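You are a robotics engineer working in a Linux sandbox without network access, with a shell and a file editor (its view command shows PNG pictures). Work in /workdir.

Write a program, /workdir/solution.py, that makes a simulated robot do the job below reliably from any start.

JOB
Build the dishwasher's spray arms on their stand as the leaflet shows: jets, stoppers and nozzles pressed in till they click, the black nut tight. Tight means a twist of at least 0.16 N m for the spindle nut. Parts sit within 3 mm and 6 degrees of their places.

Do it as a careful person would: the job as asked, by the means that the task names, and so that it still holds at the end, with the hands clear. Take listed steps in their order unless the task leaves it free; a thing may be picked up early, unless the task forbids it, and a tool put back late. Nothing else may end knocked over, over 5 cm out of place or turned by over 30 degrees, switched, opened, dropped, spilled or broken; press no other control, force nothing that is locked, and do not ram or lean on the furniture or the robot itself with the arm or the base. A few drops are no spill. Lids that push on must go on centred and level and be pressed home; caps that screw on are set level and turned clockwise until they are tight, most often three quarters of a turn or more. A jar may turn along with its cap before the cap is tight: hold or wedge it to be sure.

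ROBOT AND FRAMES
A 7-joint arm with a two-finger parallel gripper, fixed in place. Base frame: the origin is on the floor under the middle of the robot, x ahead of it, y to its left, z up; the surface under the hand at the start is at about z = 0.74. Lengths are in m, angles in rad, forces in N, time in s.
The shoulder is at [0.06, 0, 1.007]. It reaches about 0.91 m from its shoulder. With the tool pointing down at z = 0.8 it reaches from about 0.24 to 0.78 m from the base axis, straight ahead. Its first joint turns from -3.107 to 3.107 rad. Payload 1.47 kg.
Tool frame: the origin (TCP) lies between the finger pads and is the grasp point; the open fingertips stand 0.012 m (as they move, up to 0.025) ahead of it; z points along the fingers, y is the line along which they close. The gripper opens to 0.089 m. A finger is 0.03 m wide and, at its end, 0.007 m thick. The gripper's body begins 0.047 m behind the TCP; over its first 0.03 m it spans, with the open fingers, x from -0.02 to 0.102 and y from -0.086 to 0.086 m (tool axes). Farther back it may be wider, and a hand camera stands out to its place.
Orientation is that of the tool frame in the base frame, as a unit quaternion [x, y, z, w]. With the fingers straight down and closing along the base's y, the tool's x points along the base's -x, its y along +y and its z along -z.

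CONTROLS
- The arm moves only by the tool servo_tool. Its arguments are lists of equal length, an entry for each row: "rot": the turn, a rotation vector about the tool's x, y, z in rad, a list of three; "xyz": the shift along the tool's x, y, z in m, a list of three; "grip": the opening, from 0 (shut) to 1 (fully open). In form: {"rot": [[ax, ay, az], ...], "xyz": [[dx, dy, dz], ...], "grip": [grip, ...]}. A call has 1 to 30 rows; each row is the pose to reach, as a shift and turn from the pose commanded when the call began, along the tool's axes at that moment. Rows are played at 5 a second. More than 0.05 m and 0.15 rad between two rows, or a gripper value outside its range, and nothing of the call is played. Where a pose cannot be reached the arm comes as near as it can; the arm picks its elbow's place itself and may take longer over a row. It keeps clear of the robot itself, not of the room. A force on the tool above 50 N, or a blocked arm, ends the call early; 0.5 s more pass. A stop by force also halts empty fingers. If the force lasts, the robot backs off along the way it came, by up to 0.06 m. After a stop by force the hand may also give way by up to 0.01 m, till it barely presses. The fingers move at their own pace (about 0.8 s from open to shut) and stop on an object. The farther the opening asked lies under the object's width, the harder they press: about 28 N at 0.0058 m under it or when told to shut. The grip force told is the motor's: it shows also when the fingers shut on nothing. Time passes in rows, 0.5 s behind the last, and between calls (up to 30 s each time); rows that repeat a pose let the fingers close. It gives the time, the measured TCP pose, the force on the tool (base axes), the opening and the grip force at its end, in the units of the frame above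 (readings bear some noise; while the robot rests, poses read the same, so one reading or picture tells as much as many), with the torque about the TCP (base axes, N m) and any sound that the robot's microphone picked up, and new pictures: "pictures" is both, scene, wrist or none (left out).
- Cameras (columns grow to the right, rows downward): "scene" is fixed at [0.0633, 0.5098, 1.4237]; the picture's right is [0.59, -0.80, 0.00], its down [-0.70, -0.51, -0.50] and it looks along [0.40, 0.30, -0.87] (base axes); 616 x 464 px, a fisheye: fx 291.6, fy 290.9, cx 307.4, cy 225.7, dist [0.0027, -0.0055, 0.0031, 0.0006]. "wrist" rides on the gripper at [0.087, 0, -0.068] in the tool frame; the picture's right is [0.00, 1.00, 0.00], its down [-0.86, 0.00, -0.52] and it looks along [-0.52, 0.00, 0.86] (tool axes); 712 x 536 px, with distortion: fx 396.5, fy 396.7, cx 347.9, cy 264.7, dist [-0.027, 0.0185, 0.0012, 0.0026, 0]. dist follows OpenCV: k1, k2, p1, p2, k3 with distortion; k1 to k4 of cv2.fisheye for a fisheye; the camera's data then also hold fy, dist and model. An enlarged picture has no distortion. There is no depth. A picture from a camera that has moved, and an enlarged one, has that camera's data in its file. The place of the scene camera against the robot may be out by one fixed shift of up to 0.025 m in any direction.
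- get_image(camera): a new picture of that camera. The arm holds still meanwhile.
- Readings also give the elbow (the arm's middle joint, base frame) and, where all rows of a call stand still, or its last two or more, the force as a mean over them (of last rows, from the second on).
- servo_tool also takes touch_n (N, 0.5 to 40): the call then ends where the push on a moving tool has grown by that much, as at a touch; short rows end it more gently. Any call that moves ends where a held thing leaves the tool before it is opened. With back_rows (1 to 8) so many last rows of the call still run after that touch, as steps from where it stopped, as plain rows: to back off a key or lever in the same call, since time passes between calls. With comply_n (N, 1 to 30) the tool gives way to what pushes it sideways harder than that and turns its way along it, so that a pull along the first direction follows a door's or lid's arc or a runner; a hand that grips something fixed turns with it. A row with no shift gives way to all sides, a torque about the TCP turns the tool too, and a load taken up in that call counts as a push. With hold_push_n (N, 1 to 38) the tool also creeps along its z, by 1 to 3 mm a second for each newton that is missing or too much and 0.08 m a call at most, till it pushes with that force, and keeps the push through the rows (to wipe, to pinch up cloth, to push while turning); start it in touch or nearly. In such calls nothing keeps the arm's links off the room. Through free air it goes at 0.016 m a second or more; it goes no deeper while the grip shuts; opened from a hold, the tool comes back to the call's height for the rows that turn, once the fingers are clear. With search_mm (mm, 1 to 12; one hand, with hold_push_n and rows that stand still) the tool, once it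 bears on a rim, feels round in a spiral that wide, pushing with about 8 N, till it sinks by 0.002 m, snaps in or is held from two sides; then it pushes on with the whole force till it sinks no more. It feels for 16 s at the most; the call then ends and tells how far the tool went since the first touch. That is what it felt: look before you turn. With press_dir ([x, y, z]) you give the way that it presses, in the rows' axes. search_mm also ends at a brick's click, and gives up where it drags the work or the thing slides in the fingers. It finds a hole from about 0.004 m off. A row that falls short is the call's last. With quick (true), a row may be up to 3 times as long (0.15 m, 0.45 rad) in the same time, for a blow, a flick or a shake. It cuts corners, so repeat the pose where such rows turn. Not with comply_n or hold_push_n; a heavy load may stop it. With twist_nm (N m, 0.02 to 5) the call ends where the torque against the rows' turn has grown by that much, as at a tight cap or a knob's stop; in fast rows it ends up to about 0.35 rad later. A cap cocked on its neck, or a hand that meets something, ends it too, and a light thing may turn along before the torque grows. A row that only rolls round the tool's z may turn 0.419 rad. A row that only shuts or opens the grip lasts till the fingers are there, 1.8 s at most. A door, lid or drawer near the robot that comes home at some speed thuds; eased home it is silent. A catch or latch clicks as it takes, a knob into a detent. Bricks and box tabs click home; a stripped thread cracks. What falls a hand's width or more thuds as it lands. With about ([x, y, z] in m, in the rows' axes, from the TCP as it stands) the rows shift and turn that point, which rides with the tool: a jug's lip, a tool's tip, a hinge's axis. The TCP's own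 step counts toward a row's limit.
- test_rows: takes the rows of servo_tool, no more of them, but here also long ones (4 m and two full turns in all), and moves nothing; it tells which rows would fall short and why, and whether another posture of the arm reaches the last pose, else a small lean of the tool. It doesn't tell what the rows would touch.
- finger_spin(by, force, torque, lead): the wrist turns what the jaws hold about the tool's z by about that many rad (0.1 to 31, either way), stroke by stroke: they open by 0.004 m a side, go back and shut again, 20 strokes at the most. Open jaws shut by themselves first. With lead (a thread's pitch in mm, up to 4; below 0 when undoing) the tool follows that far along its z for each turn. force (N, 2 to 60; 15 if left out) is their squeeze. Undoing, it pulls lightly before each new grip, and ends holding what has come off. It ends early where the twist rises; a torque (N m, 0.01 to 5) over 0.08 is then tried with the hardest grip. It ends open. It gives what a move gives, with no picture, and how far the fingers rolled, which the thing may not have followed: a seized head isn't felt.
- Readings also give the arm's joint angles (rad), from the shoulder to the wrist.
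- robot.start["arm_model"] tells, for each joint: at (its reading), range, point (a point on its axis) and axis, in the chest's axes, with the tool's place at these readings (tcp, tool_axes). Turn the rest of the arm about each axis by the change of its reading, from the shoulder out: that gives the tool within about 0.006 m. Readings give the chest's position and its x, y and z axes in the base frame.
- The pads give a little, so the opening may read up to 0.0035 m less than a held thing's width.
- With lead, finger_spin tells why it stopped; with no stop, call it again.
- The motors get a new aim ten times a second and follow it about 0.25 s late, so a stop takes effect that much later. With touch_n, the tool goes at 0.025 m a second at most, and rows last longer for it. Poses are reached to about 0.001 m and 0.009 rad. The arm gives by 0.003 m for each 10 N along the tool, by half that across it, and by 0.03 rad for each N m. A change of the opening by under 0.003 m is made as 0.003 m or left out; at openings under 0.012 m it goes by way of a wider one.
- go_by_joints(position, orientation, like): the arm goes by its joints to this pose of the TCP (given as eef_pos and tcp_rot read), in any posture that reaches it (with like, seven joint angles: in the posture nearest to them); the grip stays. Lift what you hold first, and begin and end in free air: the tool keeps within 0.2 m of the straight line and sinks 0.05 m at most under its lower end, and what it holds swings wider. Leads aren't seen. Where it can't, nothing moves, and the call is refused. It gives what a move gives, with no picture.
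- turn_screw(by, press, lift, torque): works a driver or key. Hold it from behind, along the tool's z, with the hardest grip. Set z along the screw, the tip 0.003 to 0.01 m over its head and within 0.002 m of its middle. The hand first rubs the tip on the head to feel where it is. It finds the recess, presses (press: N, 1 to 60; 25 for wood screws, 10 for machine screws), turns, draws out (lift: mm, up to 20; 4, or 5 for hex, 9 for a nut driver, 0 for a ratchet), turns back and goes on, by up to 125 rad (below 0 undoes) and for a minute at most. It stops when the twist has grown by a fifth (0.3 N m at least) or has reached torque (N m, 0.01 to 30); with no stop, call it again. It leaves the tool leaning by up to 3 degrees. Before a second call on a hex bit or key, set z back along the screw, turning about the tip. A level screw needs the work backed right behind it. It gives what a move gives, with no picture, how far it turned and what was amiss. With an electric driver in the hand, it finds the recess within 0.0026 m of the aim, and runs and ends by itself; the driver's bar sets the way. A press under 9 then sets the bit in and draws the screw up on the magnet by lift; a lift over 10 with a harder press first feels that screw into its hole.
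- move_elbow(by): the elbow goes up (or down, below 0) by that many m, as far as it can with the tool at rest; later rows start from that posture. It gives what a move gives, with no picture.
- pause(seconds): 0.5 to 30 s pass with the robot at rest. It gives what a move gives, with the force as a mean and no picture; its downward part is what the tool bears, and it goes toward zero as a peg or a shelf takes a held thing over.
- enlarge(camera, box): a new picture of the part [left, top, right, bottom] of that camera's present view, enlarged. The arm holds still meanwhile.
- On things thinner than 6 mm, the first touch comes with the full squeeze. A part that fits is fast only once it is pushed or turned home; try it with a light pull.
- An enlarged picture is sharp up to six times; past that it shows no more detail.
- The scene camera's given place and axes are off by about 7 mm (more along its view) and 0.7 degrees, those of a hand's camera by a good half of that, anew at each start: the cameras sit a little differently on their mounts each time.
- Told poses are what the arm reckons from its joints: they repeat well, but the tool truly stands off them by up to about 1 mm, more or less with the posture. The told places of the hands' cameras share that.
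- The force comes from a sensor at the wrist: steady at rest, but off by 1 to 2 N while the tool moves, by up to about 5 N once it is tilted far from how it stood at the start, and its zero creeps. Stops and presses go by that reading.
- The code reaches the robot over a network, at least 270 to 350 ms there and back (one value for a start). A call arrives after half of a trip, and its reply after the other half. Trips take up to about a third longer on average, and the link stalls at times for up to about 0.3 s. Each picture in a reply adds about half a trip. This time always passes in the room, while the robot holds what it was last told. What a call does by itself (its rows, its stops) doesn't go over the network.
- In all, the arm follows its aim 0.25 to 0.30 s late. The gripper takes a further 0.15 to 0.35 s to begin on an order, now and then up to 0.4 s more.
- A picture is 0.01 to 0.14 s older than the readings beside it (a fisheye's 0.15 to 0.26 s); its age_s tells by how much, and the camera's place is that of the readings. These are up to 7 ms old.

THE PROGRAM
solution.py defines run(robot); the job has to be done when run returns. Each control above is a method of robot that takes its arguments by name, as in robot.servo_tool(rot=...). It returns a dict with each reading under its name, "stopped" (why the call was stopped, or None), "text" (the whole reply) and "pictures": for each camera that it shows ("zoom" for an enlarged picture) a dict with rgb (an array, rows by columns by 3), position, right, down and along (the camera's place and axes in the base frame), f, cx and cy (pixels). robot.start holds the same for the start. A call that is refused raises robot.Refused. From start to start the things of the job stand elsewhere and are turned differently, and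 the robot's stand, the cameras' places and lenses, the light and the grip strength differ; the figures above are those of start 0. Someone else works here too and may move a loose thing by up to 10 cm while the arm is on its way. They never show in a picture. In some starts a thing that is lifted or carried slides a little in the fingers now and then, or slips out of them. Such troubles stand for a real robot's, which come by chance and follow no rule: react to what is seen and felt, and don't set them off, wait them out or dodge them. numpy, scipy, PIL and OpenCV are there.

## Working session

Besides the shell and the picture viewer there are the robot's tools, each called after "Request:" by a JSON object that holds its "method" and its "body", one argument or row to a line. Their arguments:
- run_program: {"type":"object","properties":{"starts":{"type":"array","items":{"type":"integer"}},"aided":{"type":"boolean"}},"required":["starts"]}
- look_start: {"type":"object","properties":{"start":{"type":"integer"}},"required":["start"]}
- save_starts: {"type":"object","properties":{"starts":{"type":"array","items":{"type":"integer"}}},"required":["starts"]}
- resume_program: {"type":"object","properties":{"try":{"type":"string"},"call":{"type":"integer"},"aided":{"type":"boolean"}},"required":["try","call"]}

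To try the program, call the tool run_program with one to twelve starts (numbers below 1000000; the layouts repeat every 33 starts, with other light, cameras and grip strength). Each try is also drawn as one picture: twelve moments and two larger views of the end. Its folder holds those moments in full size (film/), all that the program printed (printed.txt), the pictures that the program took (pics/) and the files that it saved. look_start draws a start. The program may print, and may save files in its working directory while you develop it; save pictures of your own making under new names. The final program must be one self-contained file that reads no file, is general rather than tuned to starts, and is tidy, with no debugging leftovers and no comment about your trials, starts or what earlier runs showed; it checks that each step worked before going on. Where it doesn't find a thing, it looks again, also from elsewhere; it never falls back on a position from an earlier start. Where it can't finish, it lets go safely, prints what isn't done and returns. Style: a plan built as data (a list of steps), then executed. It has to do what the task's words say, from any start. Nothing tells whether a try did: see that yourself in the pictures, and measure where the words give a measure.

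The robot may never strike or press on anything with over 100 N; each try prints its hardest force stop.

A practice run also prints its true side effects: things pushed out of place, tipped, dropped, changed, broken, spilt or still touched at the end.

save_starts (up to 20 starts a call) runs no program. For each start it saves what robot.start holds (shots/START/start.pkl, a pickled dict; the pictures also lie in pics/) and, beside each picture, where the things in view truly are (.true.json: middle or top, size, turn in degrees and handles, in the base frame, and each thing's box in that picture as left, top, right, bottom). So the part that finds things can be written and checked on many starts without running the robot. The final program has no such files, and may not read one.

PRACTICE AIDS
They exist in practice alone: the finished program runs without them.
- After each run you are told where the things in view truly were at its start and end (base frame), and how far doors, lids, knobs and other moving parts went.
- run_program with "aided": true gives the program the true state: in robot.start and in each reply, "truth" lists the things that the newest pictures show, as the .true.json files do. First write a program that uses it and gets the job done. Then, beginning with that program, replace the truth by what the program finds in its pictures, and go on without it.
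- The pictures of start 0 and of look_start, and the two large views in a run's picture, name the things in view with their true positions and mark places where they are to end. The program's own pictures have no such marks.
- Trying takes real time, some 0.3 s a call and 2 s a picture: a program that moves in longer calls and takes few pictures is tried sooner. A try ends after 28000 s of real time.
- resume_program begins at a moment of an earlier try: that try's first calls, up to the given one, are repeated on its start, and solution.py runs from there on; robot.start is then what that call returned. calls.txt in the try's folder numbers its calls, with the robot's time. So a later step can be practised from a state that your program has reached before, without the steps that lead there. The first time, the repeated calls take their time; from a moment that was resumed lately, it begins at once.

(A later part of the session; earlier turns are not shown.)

```bash
cd /workdir; wc -l src/*.py; cat src/h_job.py
```

```text
   164 src/a_base.py
   332 src/b_view.py
   259 src/c_find.py
   231 src/d_bench.py
   201 src/e_arm.py
   283 src/f_grips.py
   177 src/g_hand.py
   635 src/h_job.py
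  2282 total


# ---------------------------------------------------------------------------------------------
# Fetching parts
# ---------------------------------------------------------------------------------------------

SURVEY_HEIGHT, LOOK_HEIGHT = 0.42, 0.26
SURVEY = ((-0.25, -0.12), (-0.33, 0.08), (0.0, 0.08), (0.33, 0.08), (0.25, -0.12))
WIDER_SURVEY = ((0.55, -0.15), (0.6, 0.1), (0.35, 0.3), (0.15, 0.0), (0.0, -0.2), (-0.15, 0.0),
                (-0.35, 0.3), (-0.6, 0.1), (-0.55, -0.15))


class Fetcher:
    """Finds the parts, and takes them up in a grip from which they can be fitted."""

    def __init__(self, robot):
        self.arm = Arm(robot.start)
        self.hand, self.bench = Hand(robot, self.arm), Bench(self.arm.shoulder)
        self.planner = Planner(self.arm, self.bench)
        self.tried = []             # the places where a part has been gone for

    def travel(self, reaches, what):
        """Goes to the first of the poses that there is a way to."""
        hand = self.hand
        for reach in islice(reaches, 5):
            routes = self.planner.carrying_routes(hand.joints, reach.posture, hand.held.centre) if hand.held else []
            if hand.go(reach.posture, self.bench.obstacles(), routes):
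                return reach
        raise Mishap(f"there is no way to {what}")

    def look(self, target, height):
        self.travel(self.planner.viewpoints(target, height), "a point of view")
        self.hand.open_to(FULL_OPENING)
        return self.hand.picture()

    def views_of(self, targets, height):
        """Views of those targets that can be looked at."""
        for target in targets:
            try:
                yield self.look(target, height)
            except Mishap:
                self.hand.shift(0.02 * UP)

    def look_round(self, spots):
        """Views of spots that are given along and across the stand."""
        stand = self.bench.stand
        return list(self.views_of(stand.centre + np.array(spots) @ [stand.axis, stand.across], SURVEY_HEIGHT))

    def find_stand(self):
        hand, shoulder, views = self.hand, self.arm.shoulder, []
        heading = self.planner.outward(hand.place)
        headings = heading - np.copysign(0.55, heading) * np.array([0, 1, -1, 2, -2, 3, 4])
        for view in self.views_of([shoulder + 0.47 * level(angle) for angle in headings], 0.46):
            views.append(view)
            hand.optics.table_tint = table_tint(views)
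            stand, score = Chart(views, shoulder, 0.9).locate(PLATE)
            if score > 0.7:
                break
        else:
            raise Mishap("the stand isn't to be seen")
        if stand.across @ (stand.centre - shoulder) < 0:
            stand.axis = -stand.axis
        self.bench.stand = stand
        views += self.look_round(SURVEY)
        hand.optics.table_tint, hand.optics.mount = table_tint(views), find_mount(views)
        self.bench.read_survey(views)
        self.measure_stand()

    def measure_stand(self):
        """The plate's direction and, from several sides, the place of the spindle."""
        hand, bench, sightings = self.hand, self.bench, []
        view = self.look(bench.stand.centre, 0.3)
        near, _ = Chart([view], bench.stand.centre, 0.25, cell=0.002).refine(bench.stand)
        stand = measure_stand(view, near)
        top = at_height(stand.centre, BOSS_TOP)
        for side in (0, 1, -1):
            if side:
                self.travel(self.planner.viewpoints(top, 0.3, side * np.array([1.5, 1.2, 0.9])), "a point of view")
            view = hand.zoom(top, 0.04)
            boss = find_rim(view, top, BOSS_RADIUS, 0.01, 0.0004)
            if boss is None:
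                raise Mishap("the stand's spindle isn't to be seen")
            sightings.append((view, boss))
        bench.stand = Thing(PLATE, at_height(square_mount(hand.optics, sightings), PLATE.height / 2), stand.axis)

    def see_rinse_arm(self):
        """Measures which way the rinse arm points; it turns freely on the spindle."""
        arm = self.bench.arm_on_stand(RINSE_ARM)
        axis = measure_rinse_arm(self.look(arm.centre, 0.38), arm)
        if axis is None:
            raise Mishap("the rinse arm isn't to be seen")
        self.bench.rinse_axis = axis
        return replace(arm, axis=axis)

    def survey(self, wanted=None):
        """Looks over the whole table, and farther round if a wanted kind of part doesn't show."""
        if RINSE_ARM in dict(STACK[:self.bench.stacked]):
            self.see_rinse_arm()
        views = self.look_round(SURVEY)
        self.bench.read_survey(views)
        if wanted is not None and not self.bench.loose(wanted):
            self.bench.read_survey(views + self.look_round(WIDER_SURVEY))

    def find(self, kind):
        """The loose part of a kind that is easiest to take."""
        if not self.bench.loose(kind):
            self.survey(kind)
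        parts = self.bench.loose(kind)
        if not parts:
            raise Mishap(f"no {kind.name} is to be seen")
        return self.choose(parts, lambda part: not self.planner.has_grip(part, worst=READY))

    def choose(self, parts, is_hard):
        """Of the parts least often gone for, an easy one near the stand."""
        part = min(parts, key=lambda part: (self.tries(part), is_hard(part),
                                            apart(part.centre, self.bench.stand.centre)))
        self.tried.append(part.centre)
        return part

    def tries(self, part):
        return sum(apart(part.centre, place) < 0.012 for place in self.tried)

    def review(self, part):
        """The part and its neighbours as they lie now, from above."""
        bench = self.bench
        view = self.look(part.centre, 0.36 if isinstance(part.kind, Slab) else LOOK_HEIGHT)
        if bench.slab_moved(view):
            raise Mishap("things have been moved")
        bench.note_parts(view, 0.22)
        if isinstance(part.kind, Slab):
            bench.slabs[part.kind] = Chart([view], part.centre, 0.25, cell=0.002).refine(part)[0]
        now = min(bench.loose(part.kind), key=lambda other: apart(other.centre, part.centre), default=None)
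        if now is None or apart(now.centre, part.centre) > 0.12:
            raise Mishap(f"the {part.kind.name} isn't where it was")
        if isinstance(now.kind, Round):
            self.refit(now, None)
        return now

    def refit(self, part, axes):
        """Measures the part in an enlarged picture, if it shows; it may rest along any of the axes."""
        bench, kind = self.bench, part.kind
        view = self.hand.zoom(part.centre, 0.04)
        if isinstance(kind, Round):
            hidden = bench.lookalikes(kind)
            if share_shown(view, part, hidden) < 0.65:
                return
            fitted, score = fit_part(view, kind, part.centre, bench.support(part.centre), hidden, axes)
            if score < 0.55:
                raise Mishap(f"the {kind.name} isn't where it was")
            part.centre, part.axis, part.seen_from = fitted.centre, fitted.axis, fitted.seen_from
        if isinstance(kind, Slab) or not (kind.stem or part.lying):
            half = thickness(kind) / 2 * UP
            top = find_rim(view, part.centre + half, kind.face, 0.012 if isinstance(kind, Slab) else 0.004)
            if top is not None:
                part.centre = top - half
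            elif isinstance(kind, Slab):
                raise Mishap(f"the {kind.name} isn't where it was")

    def hover_over(self, part):
        """Brings the open fingers over the part.  Returns the grip that they are set for."""
        hand = self.hand
        for _ in range(3):
            first = next(self.planner.grips(part), None)
            if first is None:
                break
            hand.open_to(first.opening)
            came_by = self.travel(self.planner.grips(part), f"the {part.kind.name}")
            self.refit(part, [part.axis])
            for grip in islice(self.planner.grips(part), 12):
                if (grip.hold.rank <= came_by.hold.rank and np.abs(grip.posture - came_by.posture).max() < 0.3
                        and np.linalg.norm(rotvec(grip.axes.T @ came_by.axes)) < 0.3):
                    hand.move(grip.place + HOVER * UP, grip.axes, grip.opening)
                    return grip
        raise Mishap(f"the fingers find no room at the {part.kind.name}")

    def go_down(self, grip):
        """Lowers the open fingers, feeling to both sides for a way past what they touch."""
        hand = self.hand
        for aside in (0.0, 0.0015, -0.0015, 0.003, -0.003):
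            place = grip.place + aside * grip.axes[:, 1] * [1, 1, 0]
            if aside:
                hand.move(at_height(place, hand.aim[2]))
            if not hand.move(place, touch_n=4):
                return
            low_enough = hand.place[2] < place[2] + 0.0015
            hand.move(at_height(hand.aim, hand.place[2] + (0.001 if low_enough else 0.004)))
            if low_enough:
                return
        raise Mishap("the fingers met something")

    def grasp(self, part):
        """Shuts the fingers on a part.  Returns the grip."""
        hand, kind = self.hand, part.kind
        grip = self.hover_over(part)
        self.go_down(grip)
        hand.move(opening=0.0)
        if hand.opening < 0.004 or (grip.hold.rank == READY and not -0.004 < hand.opening - grip.hold.width < 0.003):
            hand.open_to(grip.opening)
            raise Mishap(f"the fingers missed the {kind.name}")
        place, in_plane = at_height(grip.place, hand.aim[2]), np.array([1, 0, 1])
        axis = UP if isinstance(kind, Slab) else part.axis
        hand.held = Held(part, grip, (part.centre - place) @ grip.axes * in_plane,
                         unit(axis @ grip.axes * in_plane + [1e-9, 0, 0]), (surface(part) - place) @ grip.axes)
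        self.bench.remove(part)
        return grip

    def lift(self):
        hand, held, place = self.hand, self.hand.held, self.hand.aim
        out = self.planner.way_out(held.part)
        if (out.any() and hand.shift(out + 0.003 * UP, touch_n=15)) or hand.shift(HOVER * UP, touch_n=15):
            hand.move(place, step=0.005)
            hand.open_to(held.grip.opening)
            raise Mishap(f"the {held.part.kind.name} catches on something")

    def release(self, outcome):
        """Opens the fingers and takes them away from a part that is to lie as `outcome`."""
        hand = self.hand
        hand.open_to(max(hand.held.grip.opening, hand.opening + 0.008))
        self.bench.add(outcome)
        hand.shift(HOVER * UP, step=0.015)
        return outcome

    def put_down(self):
        """Lays the held part on a free spot, where it is easy to take."""
        hand, held = self.hand, self.hand.held
        landing = self.travel(self.planner.landings(held.part, held.grip), "a free spot")
        hand.move(landing.place + 0.02 * UP)
        hand.move(landing.place - 0.001 * UP, touch_n=2.5)
        hand.move(at_height(hand.aim, hand.place[2] + 0.0005))
        return self.release(landing.outcome)

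    def put_away(self):
        """Brings the part just grasped to a free spot; in an awkward grip, along the table if it can be."""
        hand, held = self.hand, self.hand.held
        shift = next(self.planner.slides(held.part, held.grip), None) if held.grip.hold.rank > EASY else None
        if shift is None:
            self.lift()
            return self.put_down()
        hand.shift(0.001 * UP)
        hand.shift(shift, touch_n=10)
        return self.release(replace(held.part, centre=hand.place + hand.axes @ held.centre))

    def make_room(self, part):
        """Puts away the nearest neighbour of a part that the fingers can't get at."""
        others = [other for other in self.bench.parts
                  if other is not part and apart(other.centre, part.centre) < 0.08]
        for other in sorted(others, key=lambda other: apart(other.centre, part.centre)):
            if self.planner.has_grip(other):
                self.grasp(other)
                self.put_away()
                return

    def take(self, kind):
        part = self.find(kind)
        for _ in range(4):
            part = self.review(part)
            if not self.planner.has_grip(part):
                self.make_room(part)
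            if self.grasp(part).hold.rank == READY:
                self.lift()
                return self.hand.held
            part = self.put_away()
        raise Mishap(f"the {kind.name} can't be gripped for fitting")

    def clear_stand(self):
        """Moves the parts that the spray arms would cover."""
        bench, planner = self.bench, self.planner
        bench.note_parts(self.look(bench.stand.centre, 0.3), 0.27)
        for _ in range(len(bench.parts)):
            covered = [part for part in bench.parts if apart(part.centre, bench.stand.centre) < 0.27
                       and self.tries(part) < 4 and not planner.is_handy(part, STACKED_BEFORE[part.kind])]
            if not covered:
                return
            part = self.review(self.choose(covered, lambda part: not planner.is_handy(part)))
            if planner.has_grip(part):
                self.grasp(part)
                self.put_away()
            else:
                self.make_room(part)

    def recover(self):
        """Gets clear after a mishap, empties the fingers and looks at all anew."""
        hand = self.hand
        hand.shift(np.clip(0.17 - hand.place[2], 0.0, HOVER) * UP, step=0.015)
        if hand.held is not None:
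            self.put_down()
        if self.bench.chart is not None:
            self.survey()

    def let_go(self):
        """Sets a part that is still held down on whatever is under it."""
        hand = self.hand
        if hand.held is not None:
            hand.move(at_height(hand.aim, 0.02), touch_n=2.5)
            hand.open_to(hand.opening + 0.01)
            hand.shift(HOVER * UP, step=0.015)


# ---------------------------------------------------------------------------------------------
# Fitting parts
# ---------------------------------------------------------------------------------------------

FIRM_PUSH = 33                  # more newtons than any peg needs


class Builder(Fetcher):
    """Fits the parts to the stand."""

    last_taken = None           # the entry of STACK that was last in the fingers; it may have slid down by itself

    def check_held(self, view=None):
        """Brings the held part's place in the fingers up to date."""
        hand, held = self.hand, self.hand.held
        top, kind = held.centre + held.half, held.part.kind
        view = view or hand.zoom(hand.place + hand.axes @ top, kind.face + 0.014)
        found = measure_held(view, top, held.axis, top_rims(kind))
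        if found is None:
            raise Mishap(f"the {kind.name} doesn't sit right in the fingers")
< truncated lines 329-335 >
...0015:
            slide = aside + 0.7 * (slide - aside)
        held.centre = top + slide - held.half

    def give_way(self):
        """Yields to what pushes or cocks the held part on the spindle.  Returns whether anything did."""
        hand, flat = self.hand, np.array([1, 1, 0])
        bore = hand.aim_axes @ hand.held.centre
        cocking = (hand.torque - hand.rest_torque - np.cross(bore, hand.push)) * flat
        cocked, pushed = np.linalg.norm(cocking) > 0.12, np.linalg.norm(hand.push * flat) > 1.5
        swing = turn(0.015 * unit(cocking)) if cocked else np.eye(3)
        hand.move(hand.aim + bore - swing @ bore + GIVE * hand.push, swing @ hand.aim_axes)
        return cocked or pushed

    def slide(self, height):
        """Moves the held part's foot along the spindle to a height.  Returns whether it got there."""
        hand = self.hand
        sense = np.sign(height - hand.foot[2])
        for _ in range(7):
            goal = height + 0.002 * sense - (hand.aim_axes @ hand.held.foot)[2]
            touched = hand.move(at_height(hand.aim, goal), step=0.004, touch_n=5)
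            short = sense * (height - hand.foot[2])
            if not touched or short < 0.0015:
                return True
            hand.shift(0.002 * sense * UP, rest=2)
            blocked = -sense * hand.push[2] > 4 and sense * (height - hand.foot[2]) > short - 0.001
            if not self.give_way() and blocked:
                break
        return short < 0.0025

    def over_spindle(self, kind, seat):
        """Holds the part upright just over the spindle.  Returns the height to lower it to."""
        hand, held = self.hand, self.hand.held
        reach = self.travel(self.planner.spindle_poses(kind, held.foot, seat), "the spindle")
        self.check_held()
        axes = reach.axes @ turn([0, held.upright_lean, 0])
        foot = axes @ held.foot
        hand.move(at_height(self.bench.stand.centre, SPINDLE_TOP + 0.006) - foot, axes)
        hand.tare()
        return max(seat, self.planner.lowest_over_spindle(kind) + foot[2])

    def stack(self, index):
        """Puts a part of the stack over the spindle and lowers it to its seat."""
        hand, bench, (kind, seat) = self.hand, self.bench, STACK[index]
        seat += NUT_TRAVEL * (kind is NUT)
        if self.last_taken == index and self.is_seated(kind, seat):
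            bench.stacked = index + 1
            self.survey()
            return
        self.take(kind)
        self.last_taken = index
        height = self.over_spindle(kind, seat)
        home = self.slide(height)
        nearly = hand.foot[2] < min(height + 0.01, SPINDLE_TOP - 0.012)
        if not (home or nearly) and self.slide(SPINDLE_TOP + 0.02):
            raise Mishap(f"the {kind.name} doesn't go down the spindle")
        hand.move(at_height(hand.aim, hand.place[2]))
        hand.open_to(hand.opening + 0.012)
        hand.move(at_height(hand.aim, SPINDLE_TOP + 0.06), step=0.015)
        if not ((home and height < seat + 0.002) or self.is_seated(kind, seat)):
            raise Mishap(f"the {kind.name} isn't on its seat")
        bench.stacked = index + 1

    def is_seated(self, kind, seat):
        """Whether a part that the fingers didn't lead all the way is on its seat."""
        top = at_height(self.bench.stand.centre, seat + thickness(kind))
        if seat > BOSS_TOP:
            return abs(self.feel_top(top, 0.024 if isinstance(kind, Slab) else 0.017)) < 0.0025
        for twist in (None, 1.0, -1.0, 0.0):
            if twist is not None:
                self.travel(self.planner.viewpoints(top + 0.05 * self.bench.stand.axis, 0.25, [twist]), "the spindle")
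            rim = find_rim(self.hand.zoom(top, 0.03), top, kind.face, 0.002, least_score=0.3)
            if rim is not None and apart(rim, top) < 0.0025:
                return True
        return False

    def feel_top(self, top, opening=0.017):
        """How far over a point the stack ends, felt with a finger on each side of the spindle."""
        hand, planner = self.hand, self.planner
        hand.open_to(opening)
        poses = planner.from_above(top, planner.headings(top), opening, SPINDLE_TOP + 0.045 - top[2])
        reach = self.travel(poses, "the spindle")
        hover = hand.aim
        hand.move(reach.place - 0.004 * UP, reach.axes, step=0.004, touch_n=3)
        rise = hand.place[2] - reach.place[2]
        hand.move(hover, reach.axes, step=0.015)
        return rise

    def tighten_nut(self):
        hand, top = self.hand, at_height(self.bench.stand.centre, NUT_SEAT + NUT.length)
        rise = self.feel_top(top)
        if rise < -0.0025:
            raise Mishap("the nut isn't on the spindle")
        hand.open_to(2 * NUT.radius + 0.012)
        hand.move(at_height(hand.aim, NUT_SEAT + rise + 0.005 + fingertip(2 * NUT.radius)), step=0.01)
        for _ in range(1 + int(rise / 0.0033)):
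            if hand.spin(by=14, force=15, torque=0.25, lead=1.5):
                break
        hand.move(opening=0.0, rest=2)
        free = hand.torque[2]
        for _ in range(25):
            hand.move(axes=hand.aim_axes @ turn([0, 0, 0.012]), rest=2)
            tight = hand.torque[2] - free > NUT_TORQUE + 0.08
            if tight:
                break
        hand.open_to(0.05)
        hand.shift(HOVER * UP, step=0.015)
        if not tight or self.feel_top(top) > 0.0025:
            raise Mishap("the nut isn't tight on its seat")

    def square_rinse_arm(self, tolerance):
        """Turns the rinse arm till it lies crosswise."""
        hand, bench = self.hand, self.bench
        for _ in range(7):
            arm = self.see_rinse_arm()
            axis = arm.axis
            off = wrap(2 * (bearing(bench.stand.across) - bearing(axis))) / 2
            if abs(off) < tolerance:
                return
            ends = [at_height(arm.centre + side * np.mean(RINSE_ARM.holes) * axis, RINSE_SEAT + 0.004)
                    for side in (-1, 1)]
            reach = self.travel((reach for end in ends for reach in self.planner.from_above(
                end, [bearing(axis), bearing(-axis)], 0.04)), "the rinse arm")
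            hand.open_to(0.04)
            hand.move(reach.place, step=0.015)
            hand.open_to(RINSE_ARM.width + 0.0015)
            for angle in np.linspace(0, np.clip(off, -0.45, 0.45), 4)[1:]:
                swing = turn(angle * UP)
                hand.move(arm.centre + swing @ (reach.place - arm.centre), swing @ reach.axes, step=0.003)
            bench.rinse_axis = swing @ axis
            hand.open_to(0.04)
            hand.shift(HOVER * UP, step=0.015)
        raise Mishap("the rinse arm doesn't stay crosswise")

    def aim_peg(self, reach, arm_kind, distance):
        """Brings the held peg over its hole.  Returns the hole's place."""
        hand, held = self.hand, self.hand.held
        hole = self.bench.hole(arm_kind, distance)
        hole = find_rim(hand.zoom(hole, 0.03), hole, arm_kind.mouth, 0.012 if arm_kind.tipping else 0.004)
        if hole is None:
            raise Mishap("the hole isn't to be seen")
        hand.move(hole + 0.015 * UP - reach.axes @ held.foot, reach.axes)
        view = hand.zoom(hole + 0.018 * UP, 0.022)
        closer = find_rim(view, hole, arm_kind.mouth, 0.003)
        self.check_held(view)
        if -held.foot[0] - PAD_HALF_WIDTH < held.part.kind.stem_length - 0.002:
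            raise Mishap(f"the {held.part.kind.name} has slid too far into the fingers")
        return hole if closer is None else closer

    def bear_down(self, force):
        for _ in range(6):
            if self.hand.push[2] > force:
                return
            self.hand.shift(-0.001 * UP, rest=2)

    def press(self, floor, force, sway=0.0):
        """Pushes down till there is a click, easing whatever binds.  Returns whether there was one."""
        hand, clicks = self.hand, self.hand.clicks
        while hand.clicks <= clicks:
            if hand.push[2] > force or hand.place[2] < floor:
                return False
            hand.shift(GIVE / 2 * hand.push * [1, 1, 0] - 0.002 * UP, rest=2, sway=sway)
        return True

    def insert_peg(self, hole, upright, arm_kind):
        """Leads the held peg into the hole and presses it.  Returns whether it clicked.

        An arm that tips would swing away from a touch on the hole's edge, so there the peg is set
        down beside the hole, leaning as the arm will, and is slid in.
        """
        hand, outward = self.hand, level(bearing(hole - self.bench.stand.centre))
        sink = arm_kind.tipping * apart(hole, self.bench.stand.centre)
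        axes = turn(arm_kind.tipping * np.cross(UP, outward)) @ upright
        mouth = hole - axes @ hand.held.foot - sink * UP
        hand.move(mouth - 0.006 * outward * bool(sink) + (sink + 0.004) * UP, axes)
        hand.tare()
        if sink:
            hand.move(at_height(hand.aim, mouth[2] - 0.001), step=0.003, rest=2)
            self.bear_down(2.5)
            hand.shift(0.01 * outward - 0.001 * UP, step=0.0015, rest=1)
            hand.move(at_height(mouth, hand.aim[2] - 0.001), step=0.002, rest=2)
        else:
            hand.move(mouth - 0.005 * UP, step=0.003, rest=2)
        floor, sway = mouth[2] - hand.held.part.kind.stem_length - 0.002 - sink / 2, 0.0007 * bool(sink)
        return self.press(floor, 11, sway) or (
            hand.place[2] < mouth[2] - 0.002 - sink / 5 and self.press(floor, 19, sway))

    def peg_depth(self, hole, arm_kind):
        """Eases the push and measures how deep the held peg is in the hole."""
        hand = self.hand
        for _ in range(5):
            if hand.push[2] > 5:
                hand.shift(GIVE * (hand.push - 3 * UP), rest=2)
        self.check_held()
        sink = arm_kind.tipping * apart(hole, self.bench.stand.centre)
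        return hole[2] - sink - hand.foot[2]

    def set_peg(self, peg, arm_kind, distance):
        """Takes a peg and puts it into its hole, as far as the grip on it allows."""
        hand, bench = self.hand, self.bench
        held = self.take(peg)
        reach = self.travel(self.planner.peg_poses(arm_kind, distance, held.foot, held.upright_lean, peg), "the hole")
        hover = hand.aim
        for _ in range(3):
            hole = self.aim_peg(reach, arm_kind, distance)
            upright = tool_axes(bearing(reach.axes[:, 2]), held.upright_lean)
            clicks = hand.clicks
            depth = peg.stem_length if self.insert_peg(hole, upright, arm_kind) else self.peg_depth(hole, arm_kind)
            if depth > 0.004:
                break
            hand.move(at_height(hand.aim, reach.place[2] + 0.025), step=0.002)
            hand.move(hover, reach.axes)
        else:
            raise Mishap(f"the {peg.name} doesn't go into its hole")
        bench.pegs[arm_kind, distance] = False
        hand.move(hole - (depth + 0.0015) * UP - upright @ held.foot, upright, step=0.002, rest=2)
        hand.shift(GIVE / 2 * hand.push)
        hand.open_to(2 * peg.radius + 0.006)
        hand.shift(0.03 * UP, step=0.01)
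        hand.move(hover + 0.02 * UP)
        bench.pegs[arm_kind, distance] = hand.clicks > clicks

    def press_home(self, peg, arm_kind, distance):
        """Presses a peg that stands in its hole with the shut fingertips."""
        hand, bench = self.hand, self.bench
        top = bench.hole(arm_kind, distance) + (peg.length - peg.stem_length) * UP
        outward, sink = level(bearing(top - bench.stand.centre)), arm_kind.tipping * abs(distance)
        headings = bearing(outward) + np.pi / 2 * np.arange(4)
        reach = self.travel(self.planner.from_above(top, headings), f"the {peg.name}")
        axes = turn(arm_kind.tipping * np.cross(UP, outward)) @ reach.axes
        place = top + 0.03 * arm_kind.tipping * outward - fingertip(0.0) * axes[:, 2]
        hand.move(place + 0.012 * UP, axes, opening=0.0, step=0.01)
        hand.tare()
        clicks = hand.clicks
        hand.move(place + (0.002 - sink) * UP, step=0.002, rest=2)
        self.press(place[2] - 1.5 * sink - 0.004, FIRM_PUSH)
        firm, rise = hand.push[2] > FIRM_PUSH, hand.place[2] + sink - place[2]
        hand.move(place + 0.005 * UP, step=0.002)
        hand.shift(HOVER * UP)
        if hand.clicks > clicks or (firm and rise < 0.002):
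            bench.pegs[arm_kind, distance] = True
        else:
            if not firm:
                del bench.pegs[arm_kind, distance]
            raise Mishap(f"the {peg.name} doesn't click in")

    def fit_peg(self, peg, arm_kind, distance):
        for stage, due in ((self.set_peg, None), (self.press_home, False)):
            if self.bench.pegs.get((arm_kind, distance)) is due:
                if arm_kind is RINSE_ARM:
                    self.square_rinse_arm(0.1)
                stage(peg, arm_kind, distance)


# ---------------------------------------------------------------------------------------------
# The plan
# ---------------------------------------------------------------------------------------------


@dataclass(frozen=True)
class Step:
    name: str
    action: object
    arguments: tuple = ()


def make_plan():
    def stacking(*indices):
        return [Step(f"put the {STACK[index][0].name} on the spindle", Builder.stack, (index,))
                for index in indices]

    def pegs(peg, arm, distances):
        return [Step(f"press a {peg.name} into the {arm.name} at {side * distance:+.3f} m",
                     Builder.fit_peg, (peg, arm, side * distance))
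                for distance in distances for side in (-1, 1)]

    clearing = Step("clear the stand", Builder.clear_stand)
    return [Step("find the stand and the parts", Builder.find_stand),
            clearing, *stacking(0),
            clearing, *stacking(1),
            *pegs(JET, WASH_ARM, WASH_ARM.holes[:-1]),
            *pegs(STOPPER, WASH_ARM, WASH_ARM.holes[-1:]),
            *stacking(2),
            clearing, *stacking(3, 4, 5),
            Step("tighten the nut", Builder.tighten_nut),
            *pegs(NOZZLE, RINSE_ARM, RINSE_ARM.holes),
            Step("leave the rinse arm crosswise", Builder.square_rinse_arm, (0.035,))]


def attempt(builder, step, tries=5):
    """Does a step, trying again after a mishap.  Returns whether it is done."""
    for count in range(tries + 1):
        try:
            if count:
                builder.recover()
            if count < tries:
                step.action(builder, *step.arguments)
                return True
        except Exception as trouble:    # a mishap, a refused call, or a measurement that fails
            print(f"{step.name}: {trouble}")
    return False


def run(robot):
    builder, plan = Builder(robot), make_plan()
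    for index, step in enumerate(plan):
        if not attempt(builder, step):
            print("Not done:", "; ".join(left.name for left in plan[index:]))
            attempt(builder, Step("let go", Builder.let_go), tries=1)
            return
    print("The spray arms are built.")
```

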